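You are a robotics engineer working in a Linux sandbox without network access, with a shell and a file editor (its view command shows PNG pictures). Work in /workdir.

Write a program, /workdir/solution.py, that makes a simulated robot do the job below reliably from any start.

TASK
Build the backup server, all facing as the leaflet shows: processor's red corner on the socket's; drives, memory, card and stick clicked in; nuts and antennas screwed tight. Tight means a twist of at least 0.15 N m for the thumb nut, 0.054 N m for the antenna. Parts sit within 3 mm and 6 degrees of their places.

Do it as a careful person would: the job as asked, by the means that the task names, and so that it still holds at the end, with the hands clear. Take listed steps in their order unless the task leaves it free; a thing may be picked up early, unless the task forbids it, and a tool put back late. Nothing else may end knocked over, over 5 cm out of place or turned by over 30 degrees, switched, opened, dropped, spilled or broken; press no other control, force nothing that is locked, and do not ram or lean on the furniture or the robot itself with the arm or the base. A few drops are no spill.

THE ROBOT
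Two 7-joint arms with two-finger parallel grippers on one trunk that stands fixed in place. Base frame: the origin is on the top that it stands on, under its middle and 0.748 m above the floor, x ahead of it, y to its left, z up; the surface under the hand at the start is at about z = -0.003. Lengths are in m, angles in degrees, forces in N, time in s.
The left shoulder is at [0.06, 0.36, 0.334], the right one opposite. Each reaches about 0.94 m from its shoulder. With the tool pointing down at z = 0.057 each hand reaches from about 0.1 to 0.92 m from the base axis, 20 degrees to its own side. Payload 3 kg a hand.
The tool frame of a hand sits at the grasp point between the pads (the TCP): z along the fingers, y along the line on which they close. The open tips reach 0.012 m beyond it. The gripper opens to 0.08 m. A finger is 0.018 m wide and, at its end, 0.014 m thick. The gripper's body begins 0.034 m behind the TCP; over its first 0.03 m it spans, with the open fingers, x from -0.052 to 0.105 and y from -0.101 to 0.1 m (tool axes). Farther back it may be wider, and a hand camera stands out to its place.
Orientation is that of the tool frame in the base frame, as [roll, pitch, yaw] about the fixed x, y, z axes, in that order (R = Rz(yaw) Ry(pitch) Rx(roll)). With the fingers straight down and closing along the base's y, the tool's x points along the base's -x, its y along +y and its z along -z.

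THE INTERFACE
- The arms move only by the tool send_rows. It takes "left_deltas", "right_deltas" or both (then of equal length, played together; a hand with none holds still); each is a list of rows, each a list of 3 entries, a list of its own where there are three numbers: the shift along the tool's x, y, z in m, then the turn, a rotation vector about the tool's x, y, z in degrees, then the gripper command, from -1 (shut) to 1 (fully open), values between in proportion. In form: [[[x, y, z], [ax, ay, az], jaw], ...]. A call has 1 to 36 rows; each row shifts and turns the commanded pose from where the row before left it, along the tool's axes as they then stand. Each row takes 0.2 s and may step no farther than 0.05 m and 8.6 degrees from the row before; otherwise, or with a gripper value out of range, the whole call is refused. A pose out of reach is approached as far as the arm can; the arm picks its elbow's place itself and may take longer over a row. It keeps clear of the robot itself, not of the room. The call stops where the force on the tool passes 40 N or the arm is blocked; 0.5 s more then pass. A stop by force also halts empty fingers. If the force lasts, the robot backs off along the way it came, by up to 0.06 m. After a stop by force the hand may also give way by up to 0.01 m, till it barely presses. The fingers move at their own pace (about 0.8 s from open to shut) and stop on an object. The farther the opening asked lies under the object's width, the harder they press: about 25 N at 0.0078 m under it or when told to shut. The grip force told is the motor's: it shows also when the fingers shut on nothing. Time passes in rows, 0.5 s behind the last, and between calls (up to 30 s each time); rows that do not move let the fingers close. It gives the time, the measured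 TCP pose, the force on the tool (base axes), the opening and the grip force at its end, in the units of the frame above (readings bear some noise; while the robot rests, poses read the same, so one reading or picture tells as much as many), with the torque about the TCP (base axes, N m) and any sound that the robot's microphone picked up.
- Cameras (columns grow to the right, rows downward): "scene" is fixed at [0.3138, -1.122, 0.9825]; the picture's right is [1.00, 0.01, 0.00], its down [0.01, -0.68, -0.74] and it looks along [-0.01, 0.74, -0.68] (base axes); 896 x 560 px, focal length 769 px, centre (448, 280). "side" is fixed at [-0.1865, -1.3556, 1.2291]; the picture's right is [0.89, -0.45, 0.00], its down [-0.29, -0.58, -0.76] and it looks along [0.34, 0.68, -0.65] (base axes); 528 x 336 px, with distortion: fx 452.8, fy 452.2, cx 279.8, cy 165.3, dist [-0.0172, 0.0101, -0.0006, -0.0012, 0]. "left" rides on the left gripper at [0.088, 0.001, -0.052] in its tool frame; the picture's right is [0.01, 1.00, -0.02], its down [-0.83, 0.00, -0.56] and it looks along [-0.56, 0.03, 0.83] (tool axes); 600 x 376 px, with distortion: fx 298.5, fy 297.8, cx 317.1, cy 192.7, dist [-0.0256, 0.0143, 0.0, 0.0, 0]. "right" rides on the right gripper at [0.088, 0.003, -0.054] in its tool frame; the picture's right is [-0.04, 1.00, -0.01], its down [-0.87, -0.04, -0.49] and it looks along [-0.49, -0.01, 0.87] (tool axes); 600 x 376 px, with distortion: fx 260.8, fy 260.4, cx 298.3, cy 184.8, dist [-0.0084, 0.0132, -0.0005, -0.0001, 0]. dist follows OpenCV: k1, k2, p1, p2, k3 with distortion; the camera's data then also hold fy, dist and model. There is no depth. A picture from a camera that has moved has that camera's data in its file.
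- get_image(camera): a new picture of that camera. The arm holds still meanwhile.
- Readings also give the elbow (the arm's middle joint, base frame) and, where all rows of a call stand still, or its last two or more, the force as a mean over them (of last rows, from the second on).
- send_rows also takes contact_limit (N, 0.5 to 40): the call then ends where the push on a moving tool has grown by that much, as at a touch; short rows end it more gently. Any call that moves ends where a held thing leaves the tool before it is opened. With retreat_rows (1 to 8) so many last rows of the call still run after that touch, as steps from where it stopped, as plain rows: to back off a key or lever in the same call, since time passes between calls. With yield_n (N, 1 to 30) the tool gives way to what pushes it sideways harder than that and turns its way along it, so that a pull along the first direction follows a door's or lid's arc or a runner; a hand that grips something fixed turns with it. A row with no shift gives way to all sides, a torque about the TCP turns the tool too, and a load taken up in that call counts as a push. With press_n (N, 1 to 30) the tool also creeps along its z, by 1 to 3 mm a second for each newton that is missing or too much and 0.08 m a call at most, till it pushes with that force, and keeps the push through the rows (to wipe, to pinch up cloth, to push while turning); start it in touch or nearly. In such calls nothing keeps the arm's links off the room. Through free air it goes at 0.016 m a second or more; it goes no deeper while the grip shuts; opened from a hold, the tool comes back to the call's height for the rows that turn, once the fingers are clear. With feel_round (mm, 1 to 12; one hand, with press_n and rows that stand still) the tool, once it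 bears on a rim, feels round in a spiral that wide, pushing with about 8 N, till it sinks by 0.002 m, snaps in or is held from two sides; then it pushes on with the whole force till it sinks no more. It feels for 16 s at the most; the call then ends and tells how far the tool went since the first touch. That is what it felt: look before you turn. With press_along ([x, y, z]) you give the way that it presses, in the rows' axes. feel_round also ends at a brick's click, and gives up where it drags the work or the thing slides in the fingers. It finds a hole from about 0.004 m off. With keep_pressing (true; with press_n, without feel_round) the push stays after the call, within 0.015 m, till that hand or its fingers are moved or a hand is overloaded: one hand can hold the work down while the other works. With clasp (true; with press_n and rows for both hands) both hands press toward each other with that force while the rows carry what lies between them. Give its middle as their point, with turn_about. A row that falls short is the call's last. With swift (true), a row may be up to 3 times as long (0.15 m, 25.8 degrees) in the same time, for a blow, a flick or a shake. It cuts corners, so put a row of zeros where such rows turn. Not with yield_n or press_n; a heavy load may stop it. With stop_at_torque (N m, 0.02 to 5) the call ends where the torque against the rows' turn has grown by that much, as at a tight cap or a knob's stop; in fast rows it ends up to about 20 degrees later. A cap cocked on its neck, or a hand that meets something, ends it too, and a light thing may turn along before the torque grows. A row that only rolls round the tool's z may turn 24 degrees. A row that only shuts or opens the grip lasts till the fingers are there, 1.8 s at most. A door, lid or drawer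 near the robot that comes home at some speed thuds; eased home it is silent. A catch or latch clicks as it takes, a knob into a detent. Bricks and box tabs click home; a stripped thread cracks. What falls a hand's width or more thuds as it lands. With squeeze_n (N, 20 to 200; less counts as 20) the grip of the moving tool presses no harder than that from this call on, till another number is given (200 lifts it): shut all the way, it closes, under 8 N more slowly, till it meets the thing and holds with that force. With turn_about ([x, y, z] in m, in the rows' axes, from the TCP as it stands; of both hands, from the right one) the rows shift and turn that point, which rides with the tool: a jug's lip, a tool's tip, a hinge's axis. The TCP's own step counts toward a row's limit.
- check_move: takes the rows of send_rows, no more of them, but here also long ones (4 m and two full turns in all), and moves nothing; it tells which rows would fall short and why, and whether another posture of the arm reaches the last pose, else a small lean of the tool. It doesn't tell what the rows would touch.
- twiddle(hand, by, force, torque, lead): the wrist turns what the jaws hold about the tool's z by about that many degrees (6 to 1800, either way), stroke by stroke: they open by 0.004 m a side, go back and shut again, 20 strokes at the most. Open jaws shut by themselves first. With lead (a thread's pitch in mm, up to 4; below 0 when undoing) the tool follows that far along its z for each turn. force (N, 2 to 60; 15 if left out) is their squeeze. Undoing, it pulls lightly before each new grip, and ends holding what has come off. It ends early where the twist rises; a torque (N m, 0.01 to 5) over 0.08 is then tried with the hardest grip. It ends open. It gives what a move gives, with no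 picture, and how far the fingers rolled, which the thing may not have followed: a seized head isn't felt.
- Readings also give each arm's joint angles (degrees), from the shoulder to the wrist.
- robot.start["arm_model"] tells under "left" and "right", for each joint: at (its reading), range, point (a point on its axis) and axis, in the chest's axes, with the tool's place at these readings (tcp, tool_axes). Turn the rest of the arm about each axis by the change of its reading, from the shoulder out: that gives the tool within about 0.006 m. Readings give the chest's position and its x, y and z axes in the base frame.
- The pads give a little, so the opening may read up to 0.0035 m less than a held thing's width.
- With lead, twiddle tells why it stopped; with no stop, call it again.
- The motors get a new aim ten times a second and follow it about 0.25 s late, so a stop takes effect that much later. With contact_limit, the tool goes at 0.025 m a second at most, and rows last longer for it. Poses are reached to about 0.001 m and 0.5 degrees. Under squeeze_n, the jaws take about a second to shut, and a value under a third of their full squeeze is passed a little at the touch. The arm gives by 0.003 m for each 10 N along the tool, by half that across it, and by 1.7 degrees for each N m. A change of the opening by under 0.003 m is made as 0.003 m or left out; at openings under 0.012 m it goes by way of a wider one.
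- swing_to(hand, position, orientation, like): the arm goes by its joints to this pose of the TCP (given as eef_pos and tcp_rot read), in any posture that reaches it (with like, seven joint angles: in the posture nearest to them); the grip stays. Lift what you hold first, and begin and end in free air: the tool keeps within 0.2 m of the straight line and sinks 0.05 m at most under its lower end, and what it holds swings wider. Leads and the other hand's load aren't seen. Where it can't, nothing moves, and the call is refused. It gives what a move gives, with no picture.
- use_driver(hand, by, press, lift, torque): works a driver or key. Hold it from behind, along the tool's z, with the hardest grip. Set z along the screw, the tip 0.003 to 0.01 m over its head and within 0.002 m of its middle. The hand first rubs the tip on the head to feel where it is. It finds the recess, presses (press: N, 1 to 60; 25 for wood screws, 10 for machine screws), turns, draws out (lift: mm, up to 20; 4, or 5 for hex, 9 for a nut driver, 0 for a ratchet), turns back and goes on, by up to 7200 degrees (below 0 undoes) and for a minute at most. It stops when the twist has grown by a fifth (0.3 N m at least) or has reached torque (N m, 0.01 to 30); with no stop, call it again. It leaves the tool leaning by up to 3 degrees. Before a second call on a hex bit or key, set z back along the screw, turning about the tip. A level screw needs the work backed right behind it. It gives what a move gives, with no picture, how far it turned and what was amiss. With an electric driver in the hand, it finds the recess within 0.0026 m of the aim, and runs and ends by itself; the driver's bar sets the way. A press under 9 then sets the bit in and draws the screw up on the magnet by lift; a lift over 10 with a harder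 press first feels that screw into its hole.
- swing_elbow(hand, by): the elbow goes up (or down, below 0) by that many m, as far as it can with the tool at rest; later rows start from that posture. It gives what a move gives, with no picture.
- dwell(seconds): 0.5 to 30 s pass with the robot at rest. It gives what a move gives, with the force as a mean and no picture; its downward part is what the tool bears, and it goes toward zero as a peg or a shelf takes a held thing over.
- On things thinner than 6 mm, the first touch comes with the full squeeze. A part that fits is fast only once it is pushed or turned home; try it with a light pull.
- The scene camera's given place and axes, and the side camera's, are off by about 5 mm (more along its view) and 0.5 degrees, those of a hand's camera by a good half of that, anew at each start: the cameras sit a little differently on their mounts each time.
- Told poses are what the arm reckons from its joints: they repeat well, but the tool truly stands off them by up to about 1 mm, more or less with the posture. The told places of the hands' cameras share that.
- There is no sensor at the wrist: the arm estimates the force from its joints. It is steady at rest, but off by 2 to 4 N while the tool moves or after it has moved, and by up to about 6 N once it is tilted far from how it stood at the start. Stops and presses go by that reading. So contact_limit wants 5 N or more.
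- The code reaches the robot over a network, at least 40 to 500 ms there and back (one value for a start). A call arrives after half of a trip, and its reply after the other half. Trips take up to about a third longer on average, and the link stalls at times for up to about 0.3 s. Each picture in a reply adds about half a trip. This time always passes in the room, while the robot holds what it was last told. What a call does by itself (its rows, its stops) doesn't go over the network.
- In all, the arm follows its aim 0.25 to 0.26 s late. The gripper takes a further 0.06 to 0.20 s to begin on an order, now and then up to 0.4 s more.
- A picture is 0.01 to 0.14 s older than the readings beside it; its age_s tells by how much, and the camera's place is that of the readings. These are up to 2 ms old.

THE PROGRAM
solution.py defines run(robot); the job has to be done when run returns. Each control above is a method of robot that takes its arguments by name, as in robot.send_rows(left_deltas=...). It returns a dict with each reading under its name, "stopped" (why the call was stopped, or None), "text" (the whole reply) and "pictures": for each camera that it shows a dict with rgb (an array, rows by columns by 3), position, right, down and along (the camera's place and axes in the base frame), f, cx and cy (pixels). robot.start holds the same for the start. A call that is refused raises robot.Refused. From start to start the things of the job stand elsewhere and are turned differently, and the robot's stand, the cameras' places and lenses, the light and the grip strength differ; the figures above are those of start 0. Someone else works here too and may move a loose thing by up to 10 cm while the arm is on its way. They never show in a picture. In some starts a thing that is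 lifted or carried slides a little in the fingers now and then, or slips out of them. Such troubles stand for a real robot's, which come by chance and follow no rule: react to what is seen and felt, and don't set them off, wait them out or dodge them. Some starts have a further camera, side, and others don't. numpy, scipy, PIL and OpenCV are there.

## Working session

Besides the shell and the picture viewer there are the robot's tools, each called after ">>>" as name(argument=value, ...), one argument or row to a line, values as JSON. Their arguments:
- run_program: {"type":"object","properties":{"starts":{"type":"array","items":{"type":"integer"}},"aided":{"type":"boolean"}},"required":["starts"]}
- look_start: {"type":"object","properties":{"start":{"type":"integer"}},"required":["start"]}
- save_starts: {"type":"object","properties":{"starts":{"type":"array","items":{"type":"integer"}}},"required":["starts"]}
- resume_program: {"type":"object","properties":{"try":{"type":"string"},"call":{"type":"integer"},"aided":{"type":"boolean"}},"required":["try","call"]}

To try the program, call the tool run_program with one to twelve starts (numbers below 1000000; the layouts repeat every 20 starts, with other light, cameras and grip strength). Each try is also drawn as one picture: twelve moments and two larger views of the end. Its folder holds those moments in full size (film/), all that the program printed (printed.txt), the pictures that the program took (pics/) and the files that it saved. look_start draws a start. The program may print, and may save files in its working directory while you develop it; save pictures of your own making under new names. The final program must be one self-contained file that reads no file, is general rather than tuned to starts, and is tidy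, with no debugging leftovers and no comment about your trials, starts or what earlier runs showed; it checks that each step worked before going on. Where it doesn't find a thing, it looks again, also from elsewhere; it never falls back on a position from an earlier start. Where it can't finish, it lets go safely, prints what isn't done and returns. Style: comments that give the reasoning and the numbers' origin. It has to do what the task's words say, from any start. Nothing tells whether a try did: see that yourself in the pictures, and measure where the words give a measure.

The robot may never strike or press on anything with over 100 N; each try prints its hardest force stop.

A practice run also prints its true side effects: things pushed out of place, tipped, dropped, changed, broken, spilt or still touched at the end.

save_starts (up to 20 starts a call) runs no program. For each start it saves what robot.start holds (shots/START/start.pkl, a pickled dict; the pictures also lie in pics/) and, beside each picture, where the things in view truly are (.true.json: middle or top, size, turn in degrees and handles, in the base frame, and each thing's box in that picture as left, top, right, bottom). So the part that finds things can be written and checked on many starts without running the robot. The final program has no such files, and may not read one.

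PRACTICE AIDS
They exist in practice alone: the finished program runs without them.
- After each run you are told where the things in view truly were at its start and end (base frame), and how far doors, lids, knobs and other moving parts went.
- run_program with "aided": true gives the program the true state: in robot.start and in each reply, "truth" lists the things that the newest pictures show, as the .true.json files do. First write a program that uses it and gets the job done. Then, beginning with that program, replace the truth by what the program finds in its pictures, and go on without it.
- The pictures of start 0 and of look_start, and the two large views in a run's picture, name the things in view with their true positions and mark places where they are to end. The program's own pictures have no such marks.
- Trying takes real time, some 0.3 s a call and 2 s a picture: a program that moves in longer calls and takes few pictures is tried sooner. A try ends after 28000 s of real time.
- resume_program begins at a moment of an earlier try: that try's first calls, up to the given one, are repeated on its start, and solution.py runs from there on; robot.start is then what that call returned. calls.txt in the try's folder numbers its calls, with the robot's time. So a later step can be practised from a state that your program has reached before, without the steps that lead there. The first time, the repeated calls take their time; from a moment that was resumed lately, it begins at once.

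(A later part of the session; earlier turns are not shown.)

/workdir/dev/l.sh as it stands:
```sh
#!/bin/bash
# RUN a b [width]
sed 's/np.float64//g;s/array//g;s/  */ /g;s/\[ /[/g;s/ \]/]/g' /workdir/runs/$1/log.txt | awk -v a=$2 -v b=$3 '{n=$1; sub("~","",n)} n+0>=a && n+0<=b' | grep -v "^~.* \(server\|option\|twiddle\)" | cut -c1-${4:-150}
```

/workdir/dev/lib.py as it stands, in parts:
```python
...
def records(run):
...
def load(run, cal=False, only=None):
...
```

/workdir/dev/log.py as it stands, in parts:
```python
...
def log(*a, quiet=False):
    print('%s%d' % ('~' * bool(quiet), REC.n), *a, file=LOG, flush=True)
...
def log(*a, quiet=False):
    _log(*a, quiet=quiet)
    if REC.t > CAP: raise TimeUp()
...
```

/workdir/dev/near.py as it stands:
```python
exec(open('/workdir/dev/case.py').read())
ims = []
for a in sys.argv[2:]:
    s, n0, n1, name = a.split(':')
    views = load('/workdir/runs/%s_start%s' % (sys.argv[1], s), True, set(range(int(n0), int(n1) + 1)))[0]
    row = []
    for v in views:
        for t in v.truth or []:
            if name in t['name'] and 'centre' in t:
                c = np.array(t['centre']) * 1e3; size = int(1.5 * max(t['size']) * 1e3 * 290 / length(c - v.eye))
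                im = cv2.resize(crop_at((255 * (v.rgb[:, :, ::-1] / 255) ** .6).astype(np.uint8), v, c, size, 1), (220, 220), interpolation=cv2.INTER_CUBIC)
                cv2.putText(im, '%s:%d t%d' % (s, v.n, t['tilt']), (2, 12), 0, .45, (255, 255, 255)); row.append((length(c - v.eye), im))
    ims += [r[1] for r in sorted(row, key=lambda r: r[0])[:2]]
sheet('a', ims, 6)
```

>>> run_program(
  starts=[160,161,163,166,168,169,171,172,174,176,177,179],
  aided=true,
)

```text
start 160: the program ran to its end; ended at 1652 s after 893 calls; force stops 0; side effects: none; picture: runs/039_start160/film.png
truly, at the start (base frame, m): backup server middle [0.343, -0.105, 0.038], turned -2.0 degrees; coin cell middle [0.216, 0.164, 0.015], turned -2.0 degrees; processor middle [0.28, 0.126, 0.017], turned -172.0 degrees; heat sink middle [0.328, 0.266, 0.019], turned -84.0 degrees; cooling fan middle [0.419, 0.276, 0.011], turned -84.0 degrees; hard drive middle [0.265, -0.365, 0.056], turned -174.0 degrees; hard drive middle [0.315, -0.359, 0.056], turned -174.0 degrees; hard drive middle [0.366, -0.354, 0.056], turned -174.0 degrees; hard drive middle [0.417, -0.348, 0.056], turned -174.0 degrees; memory module middle [0.196, 0.256, 0.021], turned 96.0 degrees; memory module middle [0.246, 0.262, 0.021], turned 96.0 degrees; network card middle [0.282, -0.491, 0.029], turned -174.0 degrees; boot stick middle [0.362, -0.488, 0.031], turned -95.0 degrees; thumb nut middle [0.404, 0.116, 0.013], turned 134.0 degrees; antenna middle [0.494, -0.35, 0.056], turned -174.0 degrees; thumb nut middle [0.471, 0.162, 0.013], turned 70.0 degrees
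truly, at the end (base frame, m): backup server middle [0.343, -0.105, 0.038], turned -2.0 degrees; coin cell middle [0.329, -0.156, 0.029], turned -2.0 degrees; processor middle [0.257, -0.139, 0.023], turned -2.0 degrees; heat sink middle [0.256, -0.138, 0.04], turned -2.0 degrees; cooling fan middle [0.257, -0.139, 0.06], turned 178.0 degrees; hard drive middle [0.377, -0.11, 0.069], turned -2.0 degrees; hard drive middle [0.406, -0.111, 0.069], turned -2.0 degrees; hard drive middle [0.435, -0.112, 0.069], turned -2.0 degrees; hard drive middle [0.463, -0.113, 0.069], turned -2.0 degrees; memory module middle [0.26, -0.047, 0.035], turned -2.0 degrees; memory module middle [0.259, -0.078, 0.035], turned -2.0 degrees; network card middle [0.333, -0.064, 0.043], turned -2.0 degrees; boot stick middle [0.418, -0.175, 0.046], turned 178.0 degrees; thumb nut middle [0.294, -0.14, 0.075], turned 92.0 degrees; antenna middle [0.382, -0.037, 0.079], turned 87.0 degrees; thumb nut middle [0.22, -0.138, 0.075], turned -148.0 degrees
The server is built.

start 161: the program ran to its end; ended at 3034 s after 1336 calls; force stops 0; side effects: none; picture: runs/039_start161/film.png
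truly, at the start (base frame, m): backup server middle [0.399, -0.067, 0.041], turned 92.0 degrees; coin cell middle [0.252, 0.221, 0.018], turned -16.0 degrees; processor middle [0.296, 0.174, 0.019], turned 174.0 degrees; heat sink middle [0.367, 0.308, 0.022], turned -94.0 degrees; cooling fan middle [0.459, 0.302, 0.013], turned -94.0 degrees; hard drive middle [0.229, -0.301, 0.059], turned 1.0 degrees; hard drive middle [0.281, -0.301, 0.059], turned 1.0 degrees; hard drive middle [0.354, -0.3, 0.059], turned 175.0 degrees; hard drive middle [0.4, -0.277, 0.059], turned 6.0 degrees; memory module middle [0.222, 0.318, 0.024], turned 85.0 degrees; memory module middle [0.278, 0.335, 0.024], turned 86.0 degrees; network card middle [0.234, -0.43, 0.032], turned -179.0 degrees; boot stick middle [0.321, -0.437, 0.034], turned 101.0 degrees; thumb nut middle [0.436, 0.178, 0.016], turned 83.0 degrees; antenna middle [0.456, -0.333, 0.059], turned 55.0 degrees; thumb nut middle [0.429, 0.135, 0.016], turned 164.0 degrees
truly, at the end (base frame, m): backup server middle [0.399, -0.066, 0.041], turned 92.0 degrees; coin cell middle [0.45, -0.077, 0.031], turned -88.0 degrees; processor middle [0.438, -0.151, 0.026], turned 92.0 degrees; heat sink middle [0.439, -0.151, 0.043], turned -87.0 degrees; cooling fan middle [0.439, -0.15, 0.067], turned -88.0 degrees; hard drive middle [0.398, 0.055, 0.072], turned 92.0 degrees; hard drive middle [0.399, 0.026, 0.072], turned 92.0 degrees; hard drive middle [0.354, -0.3, 0.059], turned 174.0 degrees; hard drive middle [0.4, -0.277, 0.059], turned 6.0 degrees; memory module middle [0.346, -0.154, 0.037], turned -88.0 degrees; memory module middle [0.377, -0.153, 0.037], turned -88.0 degrees; network card middle [0.358,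 -0.079, 0.045], turned 91.0 degrees; boot stick middle [0.321, -0.436, 0.034], turned 101.0 degrees; thumb nut middle [0.513, -0.207, 0.01], turned -15.0 degrees; antenna middle [0.456, -0.333, 0.059], turned 55.0 degrees; thumb nut middle [0.437, -0.114, 0.077], turned 138.0 degrees
TIME UP

start 163: the program ran to its end; ended at 2053 s after 1023 calls; force stops 0; side effects: none; picture: runs/039_start163/film.png
truly, at the start (base frame, m): backup server middle [0.297, -0.071, 0.03], turned -26.0 degrees; coin cell middle [0.222, 0.245, 0.009], turned 176.0 degrees; processor middle [0.299, 0.206, 0.01], turned 173.0 degrees; heat sink middle [0.357, 0.335, 0.012], turned -89.0 degrees; cooling fan middle [0.444, 0.336, 0.005], turned -89.0 degrees; hard drive middle [0.241, -0.289, 0.047], turned 0.0 degrees; hard drive middle [0.289, -0.289, 0.047], turned 0.0 degrees; hard drive middle [0.337, -0.289, 0.047], turned 0.0 degrees; hard drive middle [0.385, -0.289, 0.047], turned 0.0 degrees; memory module middle [0.246, 0.323, 0.014], turned 90.0 degrees; memory module middle [0.292, 0.349, 0.014], turned 95.0 degrees; network card middle [0.244, -0.409, 0.022], turned -180.0 degrees; boot stick middle [0.322, -0.41, 0.024], turned -112.0 degrees; thumb nut middle [0.441, 0.151, -0.001], turned 116.0 degrees; antenna middle [0.458, -0.298, 0.047], turned -68.0 degrees; thumb nut middle [0.375, 0.189, 0.007], turned 172.0 degrees
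truly, at the end (base frame, m): backup server middle [0.295, -0.069, 0.03], turned -27.0 degrees; coin cell middle [0.263, -0.107, 0.021], turned 153.0 degrees; processor middle [0.209, -0.063, 0.016], turned -27.0 degrees; heat sink middle [0.208, -0.064, 0.032], turned -27.0 degrees; cooling fan middle [0.207, -0.064, 0.051], turned -27.0 degrees; hard drive middle [0.323, -0.087, 0.06], turned -27.0 degrees; hard drive middle [0.347, -0.1, 0.06], turned -27.0 degrees; hard drive middle [0.371, -0.112, 0.06], turned -27.0 degrees; hard drive middle [0.395, -0.124, 0.06], turned -27.0 degrees; memory module middle [0.248, 0.014, 0.027], turned -27.0 degrees; memory module middle [0.235, -0.012, 0.027], turned -27.0 degrees; network card middle [0.304, -0.03, 0.035], turned -27.0 degrees; boot stick middle [0.331, -0.159, 0.037], turned 154.0 degrees; thumb nut middle [0.178, -0.048, 0.064], turned -29.0 degrees; antenna middle [0.356, -0.027, 0.068], turned -89.0 degrees; thumb nut middle [0.239, -0.079, 0.065], turned -12.0 degrees
The server is built.

start 166: the program ran to its end; ended at 1651 s after 957 calls; force stops 0; side effects: none; picture: runs/039_start166/film.png
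truly, at the start (base frame, m): backup server middle [0.297, 0.071, 0.04], turned 152.0 degrees; coin cell middle [0.235, 0.314, 0.017], turned -14.0 degrees; processor middle [0.31, 0.268, 0.018], turned -11.0 degrees; heat sink middle [0.391, 0.401, 0.021], turned -95.0 degrees; cooling fan middle [0.483, 0.393, 0.012], turned -95.0 degrees; hard drive middle [0.22, -0.206, 0.058], turned -2.0 degrees; hard drive middle [0.254, -0.209, 0.058], turned -5.0 degrees; hard drive middle [0.288, -0.21, 0.058], turned -6.0 degrees; hard drive middle [0.378, -0.204, 0.058], turned -6.0 degrees; memory module middle [0.259, 0.419, 0.023], turned 85.0 degrees; memory module middle [0.291, 0.418, 0.023], turned 87.0 degrees; network card middle [0.194, -0.332, 0.031], turned 175.0 degrees; boot stick middle [0.25, -0.336, 0.033], turned 82.0 degrees; thumb nut middle [0.35, 0.224, 0.015], turned -136.0 degrees; antenna middle [0.431, -0.235, 0.058], turned -85.0 degrees; thumb nut middle [0.44, 0.226, 0.015], turned 21.0 degrees
truly, at the end (base frame, m): backup server middle [0.297, 0.072, 0.04], turned 154.0 degrees; processor middle [0.389, 0.066, 0.024], turned 154.0 degrees; heat sink middle [0.389, 0.067, 0.042], turned -26.0 degrees; cooling fan middle [0.389, 0.067, 0.062], turned -26.0 degrees; hard drive middle [0.19, 0.129, 0.071], turned 154.0 degrees; hard drive middle [0.216, 0.116, 0.071], turned 154.0 degrees; hard drive middle [0.267, 0.091, 0.071], turned 153.0 degrees; hard drive middle [0.241, 0.104, 0.071], turned 154.0 degrees; network card middle [0.288, 0.031, 0.045], turned 153.0 degrees; boot stick middle [0.257, 0.167, 0.047], turned -27.0 degrees; thumb nut middle [0.356, 0.083, 0.076], turned 15.0 degrees; antenna middle [0.159, 0.062, 0.08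], turned 89.0 degrees; thumb nut middle [0.422, 0.05, 0.076], turned 95.0 degrees; antenna middle [0.232, 0.026, 0.08], turned -14.0 degrees
The server is built.

start 168: the program ran to its end; ended at 1754 s after 993 calls; force stops 0; side effects: none; picture: runs/039_start168/film.png
truly, at the start (base frame, m): backup server middle [0.305, -0.149, 0.039], turned 178.0 degrees; coin cell middle [0.237, 0.131, 0.016], turned -14.0 degrees; processor middle [0.288, 0.094, 0.017], turned -5.0 degrees; heat sink middle [0.363, 0.229, 0.02], turned -92.0 degrees; cooling fan middle [0.457, 0.226, 0.011], turned -92.0 degrees; hard drive middle [0.253, -0.388, 0.057], turned 1.0 degrees; hard drive middle [0.289, -0.394, 0.057], turned 0.0 degrees; hard drive middle [0.357, -0.385, 0.057], turned 1.0 degrees; hard drive middle [0.409, -0.384, 0.057], turned 1.0 degrees; memory module middle [0.209, 0.238, 0.022], turned 73.0 degrees; memory module middle [0.28, 0.237, 0.022], turned -92.0 degrees; network card middle [0.27, -0.514, 0.03], turned -172.0 degrees; boot stick middle [0.326, -0.499, 0.032], turned 96.0 degrees; thumb nut middle [0.345, 0.107, 0.014], turned -53.0 degrees; antenna middle [0.485, -0.419, 0.057], turned -2.0 degrees; thumb nut middle [0.449, 0.066, 0.014], turned -34.0 degrees
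truly, at the end (base frame, m): backup server middle [0.304, -0.149, 0.039], turned 178.0 degrees; coin cell middle [0.318, -0.097, 0.029], turned -2.0 degrees; processor middle [0.392, -0.113, 0.024], turned 178.0 degrees; heat sink middle [0.392, -0.113, 0.041], turned 178.0 degrees; cooling fan middle [0.393, -0.113, 0.062], turned 178.0 degrees; hard drive middle [0.269, -0.144, 0.071], turned 178.0 degrees; hard drive middle [0.24, -0.143, 0.071], turned 178.0 degrees; hard drive middle [0.21, -0.142, 0.071], turned 178.0 degrees; hard drive middle [0.181, -0.141, 0.071], turned 178.0 degrees; memory module middle [0.389, -0.208, 0.036], turned -2.0 degrees; memory module middle [0.39, -0.176, 0.036], turned 179.0 degrees; network card middle [0.314, -0.191, 0.044], turned 178.0 degrees; boot stick middle [0.227, -0.078, 0.046], turned 179.0 degrees; thumb nut middle [0.354, -0.113, 0.077], turned 55.0 degrees; antenna middle [0.265, -0.219, 0.081], turned 179.0 degrees; thumb nut middle [0.43, -0.115, 0.076], turned -148.0 degrees
The server is built.

start 169: the program ran to its end; ended at 2338 s after 1338 calls; force stops 2, the hardest at 56 N; side effects: none; picture: runs/039_start169/film.png
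truly, at the start (base frame, m): backup server middle [0.26, 0.057, 0.036], turned 13.0 degrees; processor middle [0.332, 0.26, 0.015], turned -179.0 degrees; heat sink middle [0.41, 0.391, 0.017], turned -97.0 degrees; cooling fan middle [0.502, 0.38, 0.009], turned -97.0 degrees; hard drive middle [0.207, -0.196, 0.055], turned -6.0 degrees; hard drive middle [0.244, -0.19, 0.055], turned -7.0 degrees; hard drive middle [0.331, -0.209, 0.055], turned -8.0 degrees; hard drive middle [0.362, -0.213, 0.055], turned -6.0 degrees; memory module middle [0.283, 0.391, 0.019], turned 84.0 degrees; memory module middle [0.347, 0.396, 0.019], turned 99.0 degrees; network card middle [0.196, -0.324, 0.028], turned 174.0 degrees; boot stick middle [0.245, -0.321, 0.03], turned 99.0 degrees; thumb nut middle [0.454, 0.243, 0.011], turned -92.0 degrees; antenna middle [0.419, -0.246, 0.055], turned 29.0 degrees; thumb nut middle [0.483, 0.197, 0.011], turned -178.0 degrees; antenna middle [0.427, -0.324, 0.055], turned 174.0 degrees
truly, at the end (base frame, m): backup server middle [0.259, 0.059, 0.036], turned 12.0 degrees; coin cell middle [0.258, 0.005, 0.027], turned 13.0 degrees; processor middle [0.183, 0.003, 0.021], turned 12.0 degrees; heat sink middle [0.183, 0.004, 0.039], turned -167.0 degrees; cooling fan middle [0.184, 0.005, 0.06], turned -168.0 degrees; hard drive middle [0.379, 0.081, 0.068], turned 12.0 degrees; hard drive middle [0.351, 0.074, 0.068], turned 12.0 degrees; hard drive middle [0.294, 0.062, 0.068], turned 12.0 degrees; hard drive middle [0.322, 0.068, 0.068], turned 12.0 degrees; memory module middle [0.163, 0.095, 0.034], turned 13.0 degrees; memory module middle [0.17, 0.065, 0.034], turned -167.0 degrees; network card middle [0.239, 0.097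, 0.041], turned 12.0 degrees; boot stick middle [0.35, 0.009, 0.044], turned 12.0 degrees; thumb nut middle [0.219, 0.012, 0.073], turned -147.0 degrees; antenna middle [0.28, 0.135, 0.077], turned -119.0 degrees; thumb nut middle [0.147, -0.004, 0.077], turned -13.0 degrees
The server is built.

start 171: the program ran to its end; ended at 1752 s after 968 calls; force stops 0; side effects: none; picture: runs/039_start171/film.png
truly, at the start (base frame, m): backup server middle [0.279, -0.097, 0.033], turned -26.0 degrees; coin cell middle [0.158, 0.16, 0.012], turned 11.0 degrees; processor middle [0.221, 0.136, 0.014], turned -163.0 degrees; heat sink middle [0.262, 0.269, 0.016], turned -80.0 degrees; cooling fan middle [0.345, 0.283, 0.008], turned -80.0 degrees; hard drive middle [0.203, -0.362, 0.049], turned 3.0 degrees; hard drive middle [0.244, -0.362, 0.049], turned 7.0 degrees; hard drive middle [0.317, -0.35, 0.049], turned 6.0 degrees; hard drive middle [0.384, -0.341, 0.049], turned 10.0 degrees; memory module middle [0.119, 0.245, 0.018], turned 88.0 degrees; memory module middle [0.198, 0.261, 0.018], turned 103.0 degrees; network card middle [0.24, -0.476, 0.025], turned -174.0 degrees; boot stick middle [0.314, -0.457, 0.027], turned -84.0 degrees; thumb nut middle [0.28, 0.148, 0.01], turned -75.0 degrees; antenna middle [0.418, -0.359, 0.049], turned 155.0 degrees; thumb nut middle [0.291, 0.109, 0.01], turned 148.0 degrees
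truly, at the end (base frame, m): backup server middle [0.277, -0.096, 0.033], turned -26.0 degrees; processor middle [0.193, -0.091, 0.019], turned -26.0 degrees; heat sink middle [0.193, -0.092, 0.035], turned -27.0 degrees; cooling fan middle [0.192, -0.092, 0.053], turned 153.0 degrees; hard drive middle [0.304, -0.113, 0.062], turned -26.0 degrees; hard drive middle [0.327, -0.125, 0.062], turned -26.0 degrees; hard drive middle [0.351, -0.137, 0.062], turned -26.0 degrees; hard drive middle [0.374, -0.148, 0.062], turned -26.0 degrees; memory module middle [0.23, -0.016, 0.03], turned 154.0 degrees; memory module middle [0.218, -0.041, 0.03], turned 154.0 degrees; network card middle [0.285, -0.058, 0.037], turned -27.0 degrees; boot stick middle [0.313, -0.183, 0.04], turned -26.0 degrees; thumb nut middle [0.223, -0.106, 0.067], turned 11.0 degrees; antenna middle [0.335, -0.054, 0.07], turned -43.0 degrees; thumb nut middle [0.163, -0.077, 0.066], turned -107.0 degrees; antenna middle [0.402, -0.087, 0.07], turned -13.0 degrees
The server is built.

start 172: the program ran to its end; ended at 2231 s after 1162 calls; force stops 0; side effects: none; picture: runs/039_start172/film.png
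truly, at the start (base frame, m): backup server middle [0.325, 0.099, 0.041], turned 18.0 degrees; coin cell middle [0.248, 0.42, 0.018], turned -9.0 degrees; processor middle [0.313, 0.35, 0.02], turned 179.0 degrees; heat sink middle [0.404, 0.478, 0.022], turned -98.0 degrees; cooling fan middle [0.496, 0.465, 0.014], turned -98.0 degrees; hard drive middle [0.215, -0.127, 0.06], turned -6.0 degrees; hard drive middle [0.266, -0.133, 0.06], turned -6.0 degrees; hard drive middle [0.317, -0.138, 0.06], turned -6.0 degrees; hard drive middle [0.344, -0.149, 0.06], turned 0.0 degrees; memory module middle [0.252, 0.505, 0.024], turned 77.0 degrees; memory module middle [0.31, 0.5, 0.024], turned 93.0 degrees; network card middle [0.203, -0.255, 0.033], turned 174.0 degrees; boot stick middle [0.259, -0.27, 0.035], turned -88.0 degrees; thumb nut middle [0.379, 0.304, 0.016], turned 99.0 degrees; antenna middle [0.426, -0.171, 0.06], turned 165.0 degrees; thumb nut middle [0.485, 0.3, 0.016], turned -20.0 degrees
truly, at the end (base frame, m): backup server middle [0.325, 0.1, 0.041], turned 18.0 degrees; processor middle [0.255, 0.038, 0.026], turned 18.0 degrees; heat sink middle [0.255, 0.038, 0.044], turned -162.0 degrees; cooling fan middle [0.255, 0.038, 0.065], turned -161.0 degrees; hard drive middle [0.359, 0.107, 0.073], turned 18.0 degrees; hard drive middle [0.387, 0.115, 0.073], turned 18.0 degrees; hard drive middle [0.414, 0.124, 0.073], turned 18.0 degrees; hard drive middle [0.442, 0.133, 0.073], turned 18.0 degrees; memory module middle [0.226, 0.126, 0.038], turned 18.0 degrees; memory module middle [0.236, 0.097, 0.038], turned 18.0 degrees; network card middle [0.301, 0.135, 0.046], turned 18.0 degrees; boot stick middle [0.42, 0.059, 0.049], turned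 -162.0 degrees; thumb nut middle [0.29, 0.049, 0.078], turned 38.0 degrees; antenna middle [0.338, 0.178, 0.082], turned -14.0 degrees; thumb nut middle [0.219, 0.026, 0.082], turned 129.0 degrees; antenna middle [0.417, 0.203, 0.082], turned -5.0 degrees
The server is built.

start 174: the program ran to its end; ended at 1781 s after 921 calls; force stops 0; side effects: none; picture: runs/039_start174/film.png
truly, at the start (base frame, m): backup server middle [0.233, -0.118, 0.038], turned 94.0 degrees; coin cell middle [0.201, 0.141, 0.017], turned -169.0 degrees; processor middle [0.252, 0.123, 0.018], turned 6.0 degrees; heat sink middle [0.29, 0.268, 0.021], turned -79.0 degrees; cooling fan middle [0.375, 0.284, 0.013], turned -79.0 degrees; hard drive middle [0.258, -0.37, 0.055], turned 9.0 degrees; hard drive middle [0.288, -0.362, 0.055], turned 6.0 degrees; hard drive middle [0.335, -0.357, 0.055], turned 6.0 degrees; hard drive middle [0.363, -0.353, 0.055], turned 15.0 degrees; memory module middle [0.193, 0.237, 0.023], turned 105.0 degrees; memory module middle [0.214, 0.258, 0.023], turned 101.0 degrees; network card middle [0.256, -0.486, 0.03], turned -174.0 degrees; boot stick middle [0.329, -0.481, 0.032], turned 97.0 degrees; thumb nut middle [0.421, 0.1, 0.007], turned 47.0 degrees; antenna middle [0.449, -0.331, 0.055], turned 140.0 degrees; thumb nut middle [0.434, 0.169, 0.015], turned 56.0 degrees
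truly, at the end (base frame, m): backup server middle [0.233, -0.117, 0.038], turned 95.0 degrees; coin cell middle [0.283, -0.124, 0.029], turned -85.0 degrees; processor middle [0.274, -0.193, 0.024], turned 95.0 degrees; heat sink middle [0.274, -0.193, 0.04], turned -85.0 degrees; cooling fan middle [0.275, -0.194, 0.059], turned -86.0 degrees; hard drive middle [0.228, -0.004, 0.068], turned 95.0 degrees; hard drive middle [0.234, -0.084, 0.068], turned 95.0 degrees; hard drive middle [0.232, -0.057, 0.068], turned 95.0 degrees; hard drive middle [0.23, -0.031, 0.068], turned 95.0 degrees; memory module middle [0.188, -0.201, 0.035], turned 95.0 degrees; memory module middle [0.216, -0.198, 0.035], turned 95.0 degrees; network card middle [0.196, -0.13, 0.043], turned 95.0 degrees; boot stick middle [0.29, -0.039, 0.045], turned 94.0 degrees; thumb nut middle [0.271, -0.159, 0.073], turned 74.0 degrees; antenna middle [0.165, -0.088, 0.076], turned -83.0 degrees; thumb nut middle [0.277, -0.228, 0.072], turned 156.0 degrees
The server is built.

start 176: the program did not end by itself; ended at 1535 s after 813 calls; force stops 0; side effects: none; picture: runs/039_start176/film.png
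truly, at the start (base frame, m): backup server middle [0.268, -0.037, 0.03], turned -12.0 degrees; coin cell middle [0.286, 0.222, 0.009], turned -173.0 degrees; processor middle [0.325, 0.184, 0.01], turned -5.0 degrees; heat sink middle [0.398, 0.307, 0.012], turned -95.0 degrees; cooling fan middle [0.484, 0.3, 0.005], turned -95.0 degrees; hard drive middle [0.224, -0.301, 0.047], turned -5.0 degrees; hard drive middle [0.272, -0.304, 0.047], turned -5.0 degrees; hard drive middle [0.301, -0.299, 0.047], turned -7.0 degrees; hard drive middle [0.352, -0.293, 0.047], turned -2.0 degrees; memory module middle [0.258, 0.333, 0.014], turned 72.0 degrees; memory module middle [0.343, 0.312, 0.014], turned 82.0 degrees; network card middle [0.217, -0.42, 0.022], turned 175.0 degrees; boot stick middle [0.304, -0.421, 0.024], turned 90.0 degrees; thumb nut middle [0.39, 0.147, 0.007], turned -104.0 degrees; antenna middle [0.415, -0.33, 0.047], turned -77.0 degrees; thumb nut middle [0.501, 0.171, 0.007], turned 66.0 degrees
truly, at the end (base frame, m): backup server middle [0.268, -0.037, 0.03], turned -12.0 degrees; coin cell middle [0.247, -0.081, 0.021], turned 169.0 degrees; processor middle [0.183, -0.054, 0.016], turned -12.0 degrees; heat sink middle [0.184, -0.055, 0.032], turned 168.0 degrees; cooling fan middle [0.184, -0.055, 0.051], turned 168.0 degrees; hard drive middle [0.224, -0.302, 0.047], turned -4.0 degrees; hard drive middle [0.272, -0.305, 0.047], turned -4.0 degrees; hard drive middle [0.301, -0.299, 0.047], turned -6.0 degrees; hard drive middle [0.352, -0.294, 0.047], turned -1.0 degrees; memory module middle [0.201, 0.03, 0.027], turned -12.0 degrees; memory module middle [0.196, 0.002, 0.027], turned -12.0 degrees; network card middle [0.266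, 0.003, 0.034], turned -13.0 degrees; boot stick middle [0.42, -0.209, -0.005], turned 42.0 degrees; thumb nut middle [0.217, -0.061, 0.064], turned -151.0 degrees; antenna middle [0.316, 0.019, 0.068], turned 146.0 degrees; thumb nut middle [0.15, -0.047, 0.064], turned -148.0 degrees

start 177: the program ran to its end; ended at 1596 s after 858 calls; force stops 0; side effects: none; picture: runs/039_start177/film.png
truly, at the start (base frame, m): backup server middle [0.344, -0.134, 0.036], turned 8.0 degrees; coin cell middle [0.224, 0.182, 0.014], turned -5.0 degrees; processor middle [0.308, 0.124, 0.016], turned 6.0 degrees; heat sink middle [0.356, 0.254, 0.018], turned -86.0 degrees; cooling fan middle [0.442, 0.259, 0.011], turned -86.0 degrees; hard drive middle [0.274, -0.373, 0.053], turned 4.0 degrees; hard drive middle [0.321, -0.37, 0.053], turned 4.0 degrees; hard drive middle [0.369, -0.367, 0.053], turned 4.0 degrees; hard drive middle [0.396, -0.365, 0.053], turned 14.0 degrees; memory module middle [0.244, 0.246, 0.02], turned 100.0 degrees; memory module middle [0.28, 0.253, 0.02], turned 94.0 degrees; network card middle [0.284, -0.492, 0.028], turned -176.0 degrees; boot stick middle [0.368, -0.476, 0.03], turned 84.0 degrees; thumb nut middle [0.366, 0.069, 0.005], turned 130.0 degrees; antenna middle [0.479, -0.386, 0.053], turned -74.0 degrees; thumb nut middle [0.486, 0.124, 0.013], turned -42.0 degrees
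truly, at the end (base frame, m): backup server middle [0.343, -0.133, 0.036], turned 8.0 degrees; coin cell middle [0.338, -0.181, 0.027], turned 8.0 degrees; processor middle [0.27, -0.177, 0.022], turned 8.0 degrees; heat sink middle [0.27, -0.177, 0.038], turned -172.0 degrees; cooling fan middle [0.269, -0.178, 0.057], turned -172.0 degrees; hard drive middle [0.376, -0.132, 0.065], turned 8.0 degrees; hard drive middle [0.402, -0.128, 0.065], turned 8.0 degrees; hard drive middle [0.429, -0.125, 0.065], turned 8.0 degrees; hard drive middle [0.455, -0.121, 0.065], turned 8.0 degrees; memory module middle [0.257, -0.093, 0.033], turned 8.0 degrees; memory module middle [0.261, -0.121, 0.033], turned 8.0 degrees; network card middle [0.328, -0.096, 0.04], turned 7.0 degrees; boot stick middle [0.424, -0.185, 0.043], turned 8.0 degrees; thumb nut middle [0.303, -0.173, 0.07], turned -61.0 degrees; antenna middle [0.368, -0.064, 0.074], turned -167.0 degrees; thumb nut middle [0.235, -0.182, 0.07], turned -28.0 degrees
The server is built.

start 179: the program ran to its end; ended at 1958 s after 1070 calls; force stops 1, the hardest at 51 N; side effects: none; picture: runs/039_start179/film.png
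truly, at the start (base frame, m): backup server middle [0.312, -0.113, 0.035], turned -68.0 degrees; coin cell middle [0.243, 0.174, 0.013], turned -10.0 degrees; processor middle [0.324, 0.142, 0.015], turned 5.0 degrees; heat sink middle [0.386, 0.275, 0.017], turned -88.0 degrees; cooling fan middle [0.474, 0.279, 0.009], turned -88.0 degrees; hard drive middle [0.265, -0.356, 0.052], turned -5.0 degrees; hard drive middle [0.333, -0.347, 0.052], turned 2.0 degrees; hard drive middle [0.382, -0.345, 0.052], turned 2.0 degrees; hard drive middle [0.431, -0.343, 0.052], turned 2.0 degrees; memory module middle [0.246, 0.267, 0.019], turned 99.0 degrees; memory module middle [0.292, 0.26, 0.019], turned 93.0 degrees; network card middle [0.292, -0.471, 0.027], turned -178.0 degrees; boot stick middle [0.363, -0.45, 0.029], turned -97.0 degrees; thumb nut middle [0.544, 0.149, 0.005], turned -96.0 degrees; antenna middle [0.519, -0.329, 0.052], turned -63.0 degrees; thumb nut middle [0.498, 0.118, 0.011], turned 179.0 degrees
truly, at the end (base frame, m): backup server middle [0.311, -0.111, 0.035], turned -68.0 degrees; coin cell middle [0.261, -0.119, 0.026], turned -67.0 degrees; processor middle [0.248, -0.049, 0.021], turned -68.0 degrees; heat sink middle [0.248, -0.05, 0.037], turned -67.0 degrees; cooling fan middle [0.248, -0.049, 0.057], turned -67.0 degrees; hard drive middle [0.32, -0.143, 0.065], turned -68.0 degrees; hard drive middle [0.33, -0.168, 0.065], turned -68.0 degrees; hard drive middle [0.341, -0.194, 0.065], turned -68.0 degrees; hard drive middle [0.351, -0.219, 0.065], turned -68.0 degrees; memory module middle [0.329, -0.016, 0.032], turned -68.0 degrees; memory module middle [0.312, -0.023, 0.025], turned -70.0 degrees; network card middle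 [0.343, -0.086, 0.04], turned -68.0 degrees; boot stick middle [0.279, -0.204, 0.041], turned 112.0 degrees; thumb nut middle [0.235, -0.016, 0.07], turned -148.0 degrees; antenna middle [0.415, -0.191, 0.074], turned -170.0 degrees; thumb nut middle [0.261, -0.082, 0.071], turned 178.0 degrees
The server is built.
```

```bash
cd /workdir; for d in runs/039_*; do echo $d $(grep -h VERDICT $d/log.txt | sed "s/('antenna', 1, 'missing')//" | cut -c1-150) $(grep -c TROUBLE $d/log.txt) $(grep -c "left the tool" $d/log.txt); done; tail -12 runs/039_start176/log.txt | sed 's/np.float64//g;s/array//g;s/  */ /g' | cut -c1-170; cat runs/039_start176/printed.txt | tail -5; tail -2 runs/039_start176/calls.txt
```

```text
runs/039_start160 890 VERDICT [] 0 0
runs/039_start161 9 0
runs/039_start163 1020 VERDICT [] 2 2
runs/039_start166 954 VERDICT [('antenna', 0, 'missing')] 1 0
runs/039_start168 990 VERDICT [] 1 0
runs/039_start169 1335 VERDICT [('thumb nut', 0, [0.6, -1.1, 2.8], 0, 0)] 5 0
runs/039_start171 965 VERDICT [] 0 0
runs/039_start172 1159 VERDICT [('thumb nut', 0, [-0.9, -0.5, 3.0], 0, 0), ] 4 0
runs/039_start174 918 VERDICT [] 0 0
runs/039_start176 1 2
runs/039_start177 854 VERDICT [] 0 0
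runs/039_start179 1067 VERDICT [('memory module', 1, [0.0, 10.4, -7.2], -2, 90), ('antenna', 0, 'missing')] 2 0
~769 twiddle [-0. -0.6 0.4] 120.0
773 twiddle [ 0.1 -0.1 0.4] the twist at the wrist rose to the torqu 63.0
777 twiddle [0.2 0.5 0.4] the twist at the wrist rose to the torqu 2.0
779 == boot stick [ 304. -421. 23.] 1489s
779 option (103, (22.1)) right w 7 lean 45 along 0
787 located 2 [ 0.2 -1.7 0.4 -0. 0. -7.1] 0.37 0.27 0 [ 0.2 -0.2 0.1] y8 t0 
790 pre 0.35 [ 0.2 -0.2 0.1] y8 t0
~792 width 7.0 7.0 40.6 [-2.5 3.4 5.6]
794 STOP stopped in row 19 (right hand): the held thing left the tool; the commanded pose is now the measured one thud [ 337. -141. 206.]
794 TROUBLE stopped in row 19 (right hand): the held thing left the tool; the commanded pose
795 == boot stick None 1521s
~813 server 4 [ 0.1 -0.5 -0.1 -0. -0. 0.1] [(0.5), (0.5)]
812 1534.2 s send_rows
813 1534.5 s get_image
```

```bash
cd /workdir && bash dev/l.sh 039_start179 130 330 150 | grep -v "^~.*\(pre\|width\|untwist\)" | head -50
```

```text
~132 seated [-0.2 -0.1 0.3] 0.4 0.67 true [-0.2 0.8 0.2] y0 t0
132 == memory module [246. 268. 19.] 204s
~146 located 2 [-0. -0.1 -0. 0. -0. -0.1] 0.77 0.27 0 [-0.8 0.6 -0.2] y0 t0 
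~156 held 0.74 0.76 [-0.4 0.4 0. 1.8 -0. -0.1] [0.5 0.2 -0.8] y0 t0
~158 held 0.76 0.79 [-0. 0.5 -0.4 2.1 0. -0.1] [0.6 0. -0.9] y0 t0
184 not entered [-0. 0.1 -1.1] [0.1 0.1 -1.1] [0.2 -0. -0.8] [0.3 0.8 0.2] [-0.1 -1.2 -1.4] y0 t1
~186 held 0.74 0.79 [-0.5 0. -0.7 2.9 0.4 -0.] [-0. -0.8 -1.3] y0 t1
188 held 0.52 0.8 [-0.2 -1. -0.9 3. 0.3 0.] [0.1 -2.1 -1.6] y0 t1
~192 entered 2 [0.3 -0.4 -1.2] [0.1 -0.3 -1.3]
~203 pushed 11 ((4.2), 17) ((3.5), 20) ((0.6), 17) [-2.5 -5.] [0.1 0. 0.6 0. -0.1 -0.1] snap
206 == memory module [292. 261. 19.] 338s
~214 located 2 [-0.1 0.2 -0.3 0. 0. -0.1] 0.73 0.27 0 [-0.8 -0.5 -0.2] y0 t0 
~222 held 0.75 0.78 [-0.2 0.2 0.2 2.1 -0. 0.2] [0.2 -0.8 -0.4] y0 t0
~224 held 0.74 0.75 [-0.2 0.3 0.2 1.6 0. 0.1] [0.5 -0.6 -0.1] y0 t0
248 entered 12 [0.2 -0.1 -1.] [0.1 -0. -1.2] [0.9 1.4 -0.9]
275 STOP stopped in row 2 (right hand): the force on the tool passed its limit at 51 N (the readings are from after the None [307. -27. 38.]
275 TROUBLE stopped in row 2 (right hand): the force on the tool passed its limit at 51 N (t
284 seated [1.9 0.6 2.1] 4.6 0.44 true [-0.1 2. 8.4] y3 t1
284 == memory module [303. -28. 34.] 448s
317 pushed 24 ((-1.8), 32) ((-1.9), 32) ((-1.9), 32) [-1. -2.3] [-0.3 1.6 -1.9 1.1 0.3 -0.1] 
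326 seated [0.6 -0.3 0.9] 1.6 0.26 true [0.3 10.6 -6.7] y-2 t90
326 == network card [292. -471. 27.] 497s
326 option (84, (22.8)) right w 6 lean 30 along 0
```

```bash
cd /workdir && cat > dev/seq.py <<'E'
exec(open('/workdir/dev/lib.py').read())
run, n0, n1, ref = sys.argv[1], *map(int, sys.argv[2:5]); only = len(sys.argv) > 5
R = [r for r in records('/workdir/runs/' + run) if isinstance(r[2], dict)]
P = pickle.load(open('/workdir/runs/%s/cal.pk' % run, 'rb'))[0]
h = 'left' if 'left_deltas' in R[ref][1] else 'right'; p0 = np.array(R[ref][2][h + '_eef_pos']) * 1e3
for n in range(n0, n1 + 1):
    name, kw, r = R[n]
    if 'left_eef_pos' in r and name != 'get_image' and (not only or 'contact_limit' in kw):
        print('%d %s F%s w%.1f %s;' % (n, ((np.array(r[h + '_eef_pos']) * 1e3 - p0) @ P[:3, :3]).round(1), np.round(r[h + '_force'] @ P[:3, :3]).astype(int), r[h + '_gripper_width'] * 1e3, r.get('heard') or ''), end=' ')
print(R[ref][2][h + '_tcp_rot'], np.round(R[ref][2][h + '_joint angles']))
E
python3 dev/seq.py 039_start179 225 248 226 c | sed 's/  */ /g;s/\[ /[/g'; python3 dev/seq.py 039_start179 249 276 226 | sed 's/  */ /g;s/\[ /[/g'; grep "^~\?\(206\|132\|284\|29.\) .*\(option\|width\)" runs/039_start179/log.txt | sed 's/np.float64//g'; python3 dev/near.py 039 179:276:284:mod 179:318:326:mod
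```

```text
226 [0. 0. 0.] F[-1 -2 4] w66.4 ; 228 [-0.1 0. -0.2] F[-1 -2 4] w66.4 ; 230 [-0.2 -1. 1.5] F[-2 -3 8] w66.4 ; 232 [-0.5 0.2 1.5] F[-1 -2 8] w66.4 ; 234 [-1.4 0.1 1.5] F[0 -2 7] w66.4 ; 236 [0.9 -1. 1.2] F[-1 -1 -1] w66.4 ; 238 [-0.6 1.2 1.3] F[-1 -2 1] w66.4 ; 240 [-0.5 -0.5 1. ] F[3 -7 15] w66.4 ; 242 [1.1 0.5 0.8] F[0 -2 -1] w66.4 ; 244 [-1. 0.7 0.7] F[1 -4 9] w66.4 ; 246 [0.5 -1.3 0.3] F[-1 -2 4] w66.5 ; 248 [0.6 1.4 0.1] F[-1 -2 6] w66.5 ; [180.0, 0.1, -157.9] [53. 16. 1. 152. -1. 11. 32.]
249 [0.6 1.4 -0.3] F[-1 -2 -1] w66.5 ; 250 [0.6 1.5 -0.1] F[0 -3 3] w66.5 ; 251 [0.5 1.5 -0.2] F[0 -3 5] w66.5 ; 252 [0.4 1.6 -0.3] F[0 -4 8] w66.5 ; 253 [0.5 1.5 -0.3] F[2 -4 12] w66.5 ; 254 [0.5 1.7 -0.3] F[2 -4 15] w66.5 ; 255 [0.1 1.9 -0.7] F[5 -6 22] w66.5 ; 256 [-0.2 2.1 -0.9] F[-1 -2 16] w66.5 ; 257 [-0.1 2.4 -1.2] F[1 -1 13] w66.5 ; 258 [-0.1 2.5 -1.5] F[1 -3 21] w66.5 ; 259 [-0. 2.6 -1.7] F[2 -4 22] w66.5 ; 260 [-0.1 2.6 -1.8] F[0 -2 19] w66.5 ; 261 [-0.1 2.6 -2. ] F[2 -2 24] w66.5 ; 262 [-0.1 2.6 -2.1] F[2 -2 26] w66.5 ; 263 [-0.1 2.7 -2.2] F[2 -2 28] w66.5 ; 264 [-0.1 3.4 -2.4] F[3 -3 31] w66.5 ; 265 [-0.2 3.5 -2.6] F[3 -4 32] w66.5 ; 266 [-0.2 3.6 -2.8] F[1 -4 31] w66.5 ; 267 [-0.1 3.5 -3.8] F[0 -2 31] w66.5 ; 268 [-0.1 3.6 -5.2] F[3 -1 32] w66.5 ; 269 [-0.2 3.6 -6.2] F[0 -1 31] w66.5 ; 270 [-0.3 3.5 -7.4] F[0 -2 31] w66.5 ; 271 [-0.2 3.6 -8.6] F[0 -1 32] w66.5 ; 272 [-0.2 3.6 -8.7] F[0 -1 31] w66.5 ; 273 [-0. 3.7 -9.6] F[1 -2 32] w66.5 ; 274 [-0.1 3.6 -10.7] F[1 -2 32] w66.5 ; 275 [0.4 3.3 -9.7] F[-1 -1 0] w66.5 ; 276 [-0.3 3.1 -10.7] F[-1 0 -1] w66.5 ; [180.0, 0.1, -157.9] [53. 16. 1. 152. -1. 11. 32.]
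~206   option (26, (25.3)) right w 66 lean 0 along 0
~284   option (21, (7.0)) right w 66 lean 0 along 0
~293   width 66.5 66.5 24.1 [-1.3  0.3 -0.3]
```

```bash
cd /workdir && cat > dev/seated.py <<'E'
import glob, re, collections, numpy as np, sys
D = collections.defaultdict(list)
for f in sorted(glob.glob('/workdir/runs/0[234]*/log.txt')):
    if int(f.split('/')[-2][:3]) < 28: continue
    kind = None
    for l in open(f, errors='replace'):
        m = re.match(r'~?(\d+) == ([a-z ]+?) (\[|None)', l)
        if m: kind = m.group(2).split()[-1]
        m = re.match(r'~?(\d+) +seated \[(.*?)\] (\S+) (\S+) true \[(.*?)\] y(\S+) t(\d+)', l)
        if m:
            off, tr = [np.array(list(map(float, m.group(i).split()))) for i in (2, 5)]
            wrong = abs(np.linalg.norm(off[:2]) - np.linalg.norm(tr[:2])) > 2 or abs(off[2] - tr[2]) > 2.5 or kind != 'cell' and abs(float(m.group(3)) - int(m.group(7))) > 8
            D[kind, bool(wrong)].append(round(100 * float(m.group(4))))
for k in sorted(D): v = sorted(D[k]); print(k, len(v), v if len(v) < 14 else v[:6] + ['..', v[len(v) // 2], v[-1]])
E
python3 dev/seated.py; bash dev/l.sh 039_start169 380 900 150 | grep -v "^~\|twiddle" | head -40;
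```

```text
('antenna', True) 5 [16, 19, 20, 56, 58]
('card', False) 1 [77]
('cell', False) 6 [51, 54, 55, 55, 59, 60]
('cell', True) 1 [52]
('drive', False) 16 [55, 59, 62, 62, 64, 66, '..', 72, 83]
('drive', True) 7 [20, 22, 32, 34, 36, 40, 48]
('fan', False) 13 [61, 62, 62, 64, 65, 65, 67, 68, 68, 69, 70, 70, 72]
('fan', True) 3 [16, 26, 64]
('module', False) 12 [62, 63, 65, 69, 70, 71, 72, 74, 77, 78, 82, 85]
('module', True) 17 [20, 26, 37, 37, 38, 40, '..', 44, 57]
('nut', False) 25 [52, 55, 59, 60, 61, 62, '..', 64, 72]
('nut', True) 2 [11, 22]
('processor', False) 39 [52, 53, 56, 58, 59, 59, '..', 66, 77]
('processor', True) 2 [24, 25]
('sink', False) 27 [70, 73, 75, 75, 75, 75, '..', 79, 88]
('sink', True) 1 [47]
('stick', False) 1 [68]
('stick', True) 5 [24, 29, 31, 41, 62]
396 == thumb nut [454. 243. 11.] 644s
409 width 20.6 24.5 27.7 [0. -0.3 -1.]
417 STOP stopped in row 4 (left hand): the force on the tool passed its limit at 46 N (the readings are from after the None [221. 10. 86.]
419 pushed 3 ((4.3), 1) ((4.3), 6) ((4.3), 11) [-2.5 5.3] [-0.6 -0.4 4.3 0.2 0. -0.1] 
466 STOP stopped in row 8 (left hand): the force on the tool passed its limit at 56 N (the readings are from after the None [219. 11. 82.]
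466 TROUBLE stopped in row 8 (left hand): the force on the tool passed its limit at 56 N (th
475 == thumb nut [220. 11. 74.] 758s
515 run down [0.3 0.6 -0.6] 
517 == thumb nut [483. 197. 11.] 843s
533 width 20.6 24.5 27.7 [-0.9 -0.5 -0.4]
538 server 2 [-0. -0. -0.2 -0. 0. -0.] [(0.38), (0.38)]
543 pushed 3 ((9.3), 2) ((9.3), 6) ((9.1), 10) [-1.7 2.5] [-0. -0. 9.1 0. 0. 0.1] 
605 run down [0.5 -0.4 5.3] 
609 STOP the wrist has no room to roll None [148. -6. 87.]
609 TROUBLE the wrist has no room to roll
618 seated [1. 0.7 8.8] 7.1 0.66 true [1.1 1.2 8.6] y0 t8
618 == thumb nut [148. -6. 82.] 994s
625 server 1 [0.1 0.2 -0.2 -0. 0. -0.1] [(0.39), (0.39)]
629 width 20.6 24.5 28.2 [-0.2 0.6 0.4]
632 pushed 3 ((8.3), 2) ((8.4), 3) ((8.3), 5) [-0.4 1.8] [-0.2 0.1 8.3 0.1 -0.1 0.2] 
634 run down [-0.2 0.1 8.5] 
702 STOP the jaws are shut, and hold nothing None [148. -5. 104.]
702 TROUBLE the jaws are shut, and hold nothing
711 seated [1.1 -0. 8.1] 5.8 0.64 true [1.2 -0.1 7.7] y0 t7
711 == thumb nut [148. -6. 81.] 1200s
718 server 1 [-0.4 0.4 -0. -0. 0. -0.] [(0.4), (0.4)]
722 width 21.8 24.5 27.9 [-0.1 0.8 0.9]
725 pushed 3 ((7.6), 1) ((7.5), 3) ((7.2), 6) [-0.8 2.4] [-0.3 -0.1 7.2 -0.1 -0. -0.1] 
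727 run down [-0.3 -0.1 7.2] 
796 STOP the jaws are shut, and hold nothing None [147. -6. 106.]
796 TROUBLE the jaws are shut, and hold nothing
805 seated [0.9 -0.2 7.3] 4.4 0.64 true [0.3 -0.4 7.6] y0 t7
805 == thumb nut [148. -6. 81.] 1408s
812 server 1 [-0.5 0.1 -0.2 -0. 0. -0.] [(0.4), (0.23)]
816 width 21.6 24.5 28.3 [0. 0.3 0.4]
819 pushed 3 ((5.1), -1) ((5.1), 3) ((4.4), 5) [-1.3 1.4] [-0.2 -0.3 4.4 0. 0. 0.1] 
821 stroke -26 40 -46
821 run down [-0.2 -0.3 4.5] 
865 == thumb nut [220. 11. 73.] 1580s
882 width 20.4 23.5 28.2 [0. 0.1 1.3]
```

```bash
cd /workdir && bash dev/l.sh 039_start169 865 1040 130 | grep -v "^~" | head -24; echo; n=$(grep -m1 "== thumb" runs/039_start172/log.txt | cut -d' ' -f1); bash dev/l.sh 039_start172 $n 900 130 | grep -v "^~.*\(pre\|width\|untwist\|located\|stroke\|elbow\)\|TROUBLE" | head -50
```

```text
865 == thumb nut [220. 11. 73.] 1580s
882 width 20.4 23.5 28.2 [0. 0.1 1.3]
886 run down [-0.1 -0.1 0.1] 
890 twiddle [-0.6 -0.4 -0.6] the twist at the wrist rose to the torqu 2.0
894 twiddle [-0.1 0.2 -0.9] the twist at the wrist rose to the torqu 11.0
902 == antenna [419. -246. 54.] 1676s
927 pushed 3 ((2.2), 4) ((2.2), 6) ((2.2), 8) [-3.1 -1.7] [-0.2 0.2 2.2 0. -0.1 -0.] 
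949 run down [-0.7 1.1 0.3] 
957 twiddle [-0.4 0.6 0.3] the twist at the wrist rose to the torqu 64.0
961 twiddle [1.4 -0.6 0.5] the twist at the wrist rose to the torqu 2.0
963 == antenna [427. -324. 53.] 1800s
971 located 2 [-0.9 -0.1 1.2 0. -0. -0.7] 0.5 0.27 0 [-149.3 457.9 22.6] y0 t0 
974 pre 0.48 [-149.3 457.9 22.6] y0 t0
979 held 0.52 0.56 [0.2 0.5 -0.6 0.6 -0.3 0.] [-72.3 41.7 -124.4] y0 t0
981 held 0.5 0.52 [0.4 0.6 -0.6 0.9 -0.5 0.] [-72.3 42.1 -27.2] y0 t0
986 pushed 3 ((3.0), 4) ((3.0), 6) ((3.0), 8) [-1.7 -2.6] [-0.1 -0.1 3. 0.1 0. -0.1] 
1008 run down [-1.3 0.8 0.8] 
1016 twiddle [-0.3 -1.1 1.3] the twist at the wrist rose to the torqu 64.0
1020 twiddle [0.8 -0.5 1.] the twist at the wrist rose to the torqu 2.0
1022 == boot stick [245. -321. 29.] 1923s
1022 option (106, (6.2)) left w 8 lean 20 along 0
1026 option (112, (5.9)) left w 8 lean 15 along 0
1027 option (112, (5.2)) left w 8 lean 25 along 0
1028 option (112, (4.0)) left w 8 lean 10 along 0

326 == thumb nut [379. 305. 16.] 541s
339 width 20.4 24.5 30.5 [-0.6 2.2 0.2]
~342 held 0.6 0.6 [0.3 0.2 0.1 0.1 -0.2 0.] [0.3 0.6 -0.2] y0 t0
~344 held 0.6 0.6 [-0.8 -0.3 -0.6 -0.1 0.1 0.] [-0.6 0.5 -0.] y0 t0
~346 entered 1 [0.2 -0.2 -4.1]
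349 pushed 3 ((4.4), -1) ((4.4), 4) ((4.4), 8) [-2.9 4.7] [-0.5 0.5 4.4 0.1 -0.2 -0.2] 
411 run down [-0.2 0.7 -0.9] 
413 == thumb nut [485. 300. 16.] 679s
~431 held 0.64 0.67 [0.9 0.1 0.3 -0. -0.7 -0.] [0.4 0.9 -0.4] y0 t0
431 server 1 [-0.2 0.6 -0.1 -0. 0. -0.3] [(0.39), (0.39)]
~433 held 0.68 0.7 [0.6 0.3 0.3 -0. -0.5 -0.] [0.6 1. -0.4] y0 t0
433 server 2 [-0.1 -0. -0. 0. -0. 0.] [(0.35), (0.35)]
451 SERVER AGAIN [325.2 99.5 -0.8 0. 0. 17.9] [(0.67), (0.67)]
~454 entered 1 [0.1 -0.4 -3.4]
457 pushed 3 ((8.2), 2) ((8.3), 5) ((8.1), 8) [-2.4 3.1] [-0.4 -0.3 8.1 -0. -0. 0.2] 
519 run down [0.9 0.2 2.3] 
532 seated [0.9 -0.1 8.1] 6.4 0.68 true [1. -0.2 7.9] y0 t7
532 == thumb nut [220. 26. 86.] 855s
547 width 20.6 24.5 29.7 [1.6 0.8 0.7]
550 pushed 3 ((7.4), 2) ((7.6), 4) ((7.3), 6) [-1.7 0.8] [0.5 0.2 7.3 0. 0.1 -0.] 
552 run down [0.5 0.3 7.4] 
616 STOP the jaws are shut, and hold nothing None [220. 27. 108.]
616 twiddle [0.1 0.4 20.5] the jaws are shut, and hold nothing 
625 seated [1.1 0.2 7.5] 5.5 0.68 true [-0.2 -0.7 7.1] y0 t7
625 == thumb nut [219. 27. 86.] 1094s
636 width 21.8 24.5 30.2 [0. 3.4 2.1]
639 pushed 3 ((5.8), 1) ((5.9), 2) ((5.7), 4) [0.2 0.3] [0.1 -0.1 5.7 -0.3 -0.2 0.2] 
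641 run down [0.1 -0.1 5.7] 
714 STOP the jaws are shut, and hold nothing None [220. 27. 108.]
714 twiddle [-0.1 0.4 20.6] the jaws are shut, and hold nothing 
723 seated [1. 0.4 6.9] 4.9 0.68 true [-0.3 -0.7 6.8] y0 t7
723 == thumb nut [219. 27. 86.] 1331s
737 pushed 3 ((4.3), 2) ((4.5), 4) ((4.5), 7) [0.5 -0.1] [0.1 0. 4.5 0.1 0. -0.] 
739 run down [0.1 0. 4.6] 
804 STOP the jaws are shut, and hold nothing None [220. 27. 108.]
804 twiddle [-0. 0.1 20.2] the jaws are shut, and hold nothing 
813 seated [0.8 0.4 6.8] 5.3 0.65 true [-0.3 -0.6 7.1] y0 t7
813 == thumb nut [219. 27. 86.] 1545s
827 pushed 3 ((3.5), 1) ((3.5), 4) ((3.5), 6) [-1.4 -1.9] [-0.3 0.3 3.5 0.1 0. -0.1] 
829 run down [-0.3 0.3 3.5] 
846 twiddle [-0.6 -0.2 2.8] the twist at the wrist rose to the torqu 76.0
850 twiddle [-0.3 -0.5 2.7] the twist at the wrist rose to the torqu 2.0
852 == thumb nut [291. 50. 79.] 1647s
863 width 20.4 23.5 29.8 [1.4 2.7 0.6]
~865 pushed 3 ((0.1), 1) ((0.1), 3) ((0.1), 6) [0.1 0.6] [0.1 0.1 0.1 0.1 0. 0.1] 
867 run down [0. 0.1 0.1] 
871 twiddle [-0.4 0.5 -0.3] the twist at the wrist rose to the torqu 1.0
875 twiddle [1. -0.5 -0.6] the twist at the wrist rose to the torqu 1.0
~883 seated [-0.2 0.2 -1.] 0.1 0.7 true [-0.9 0. -0.8] y0 t0
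883 == antenna [427. -170. 60.] 1709s
```

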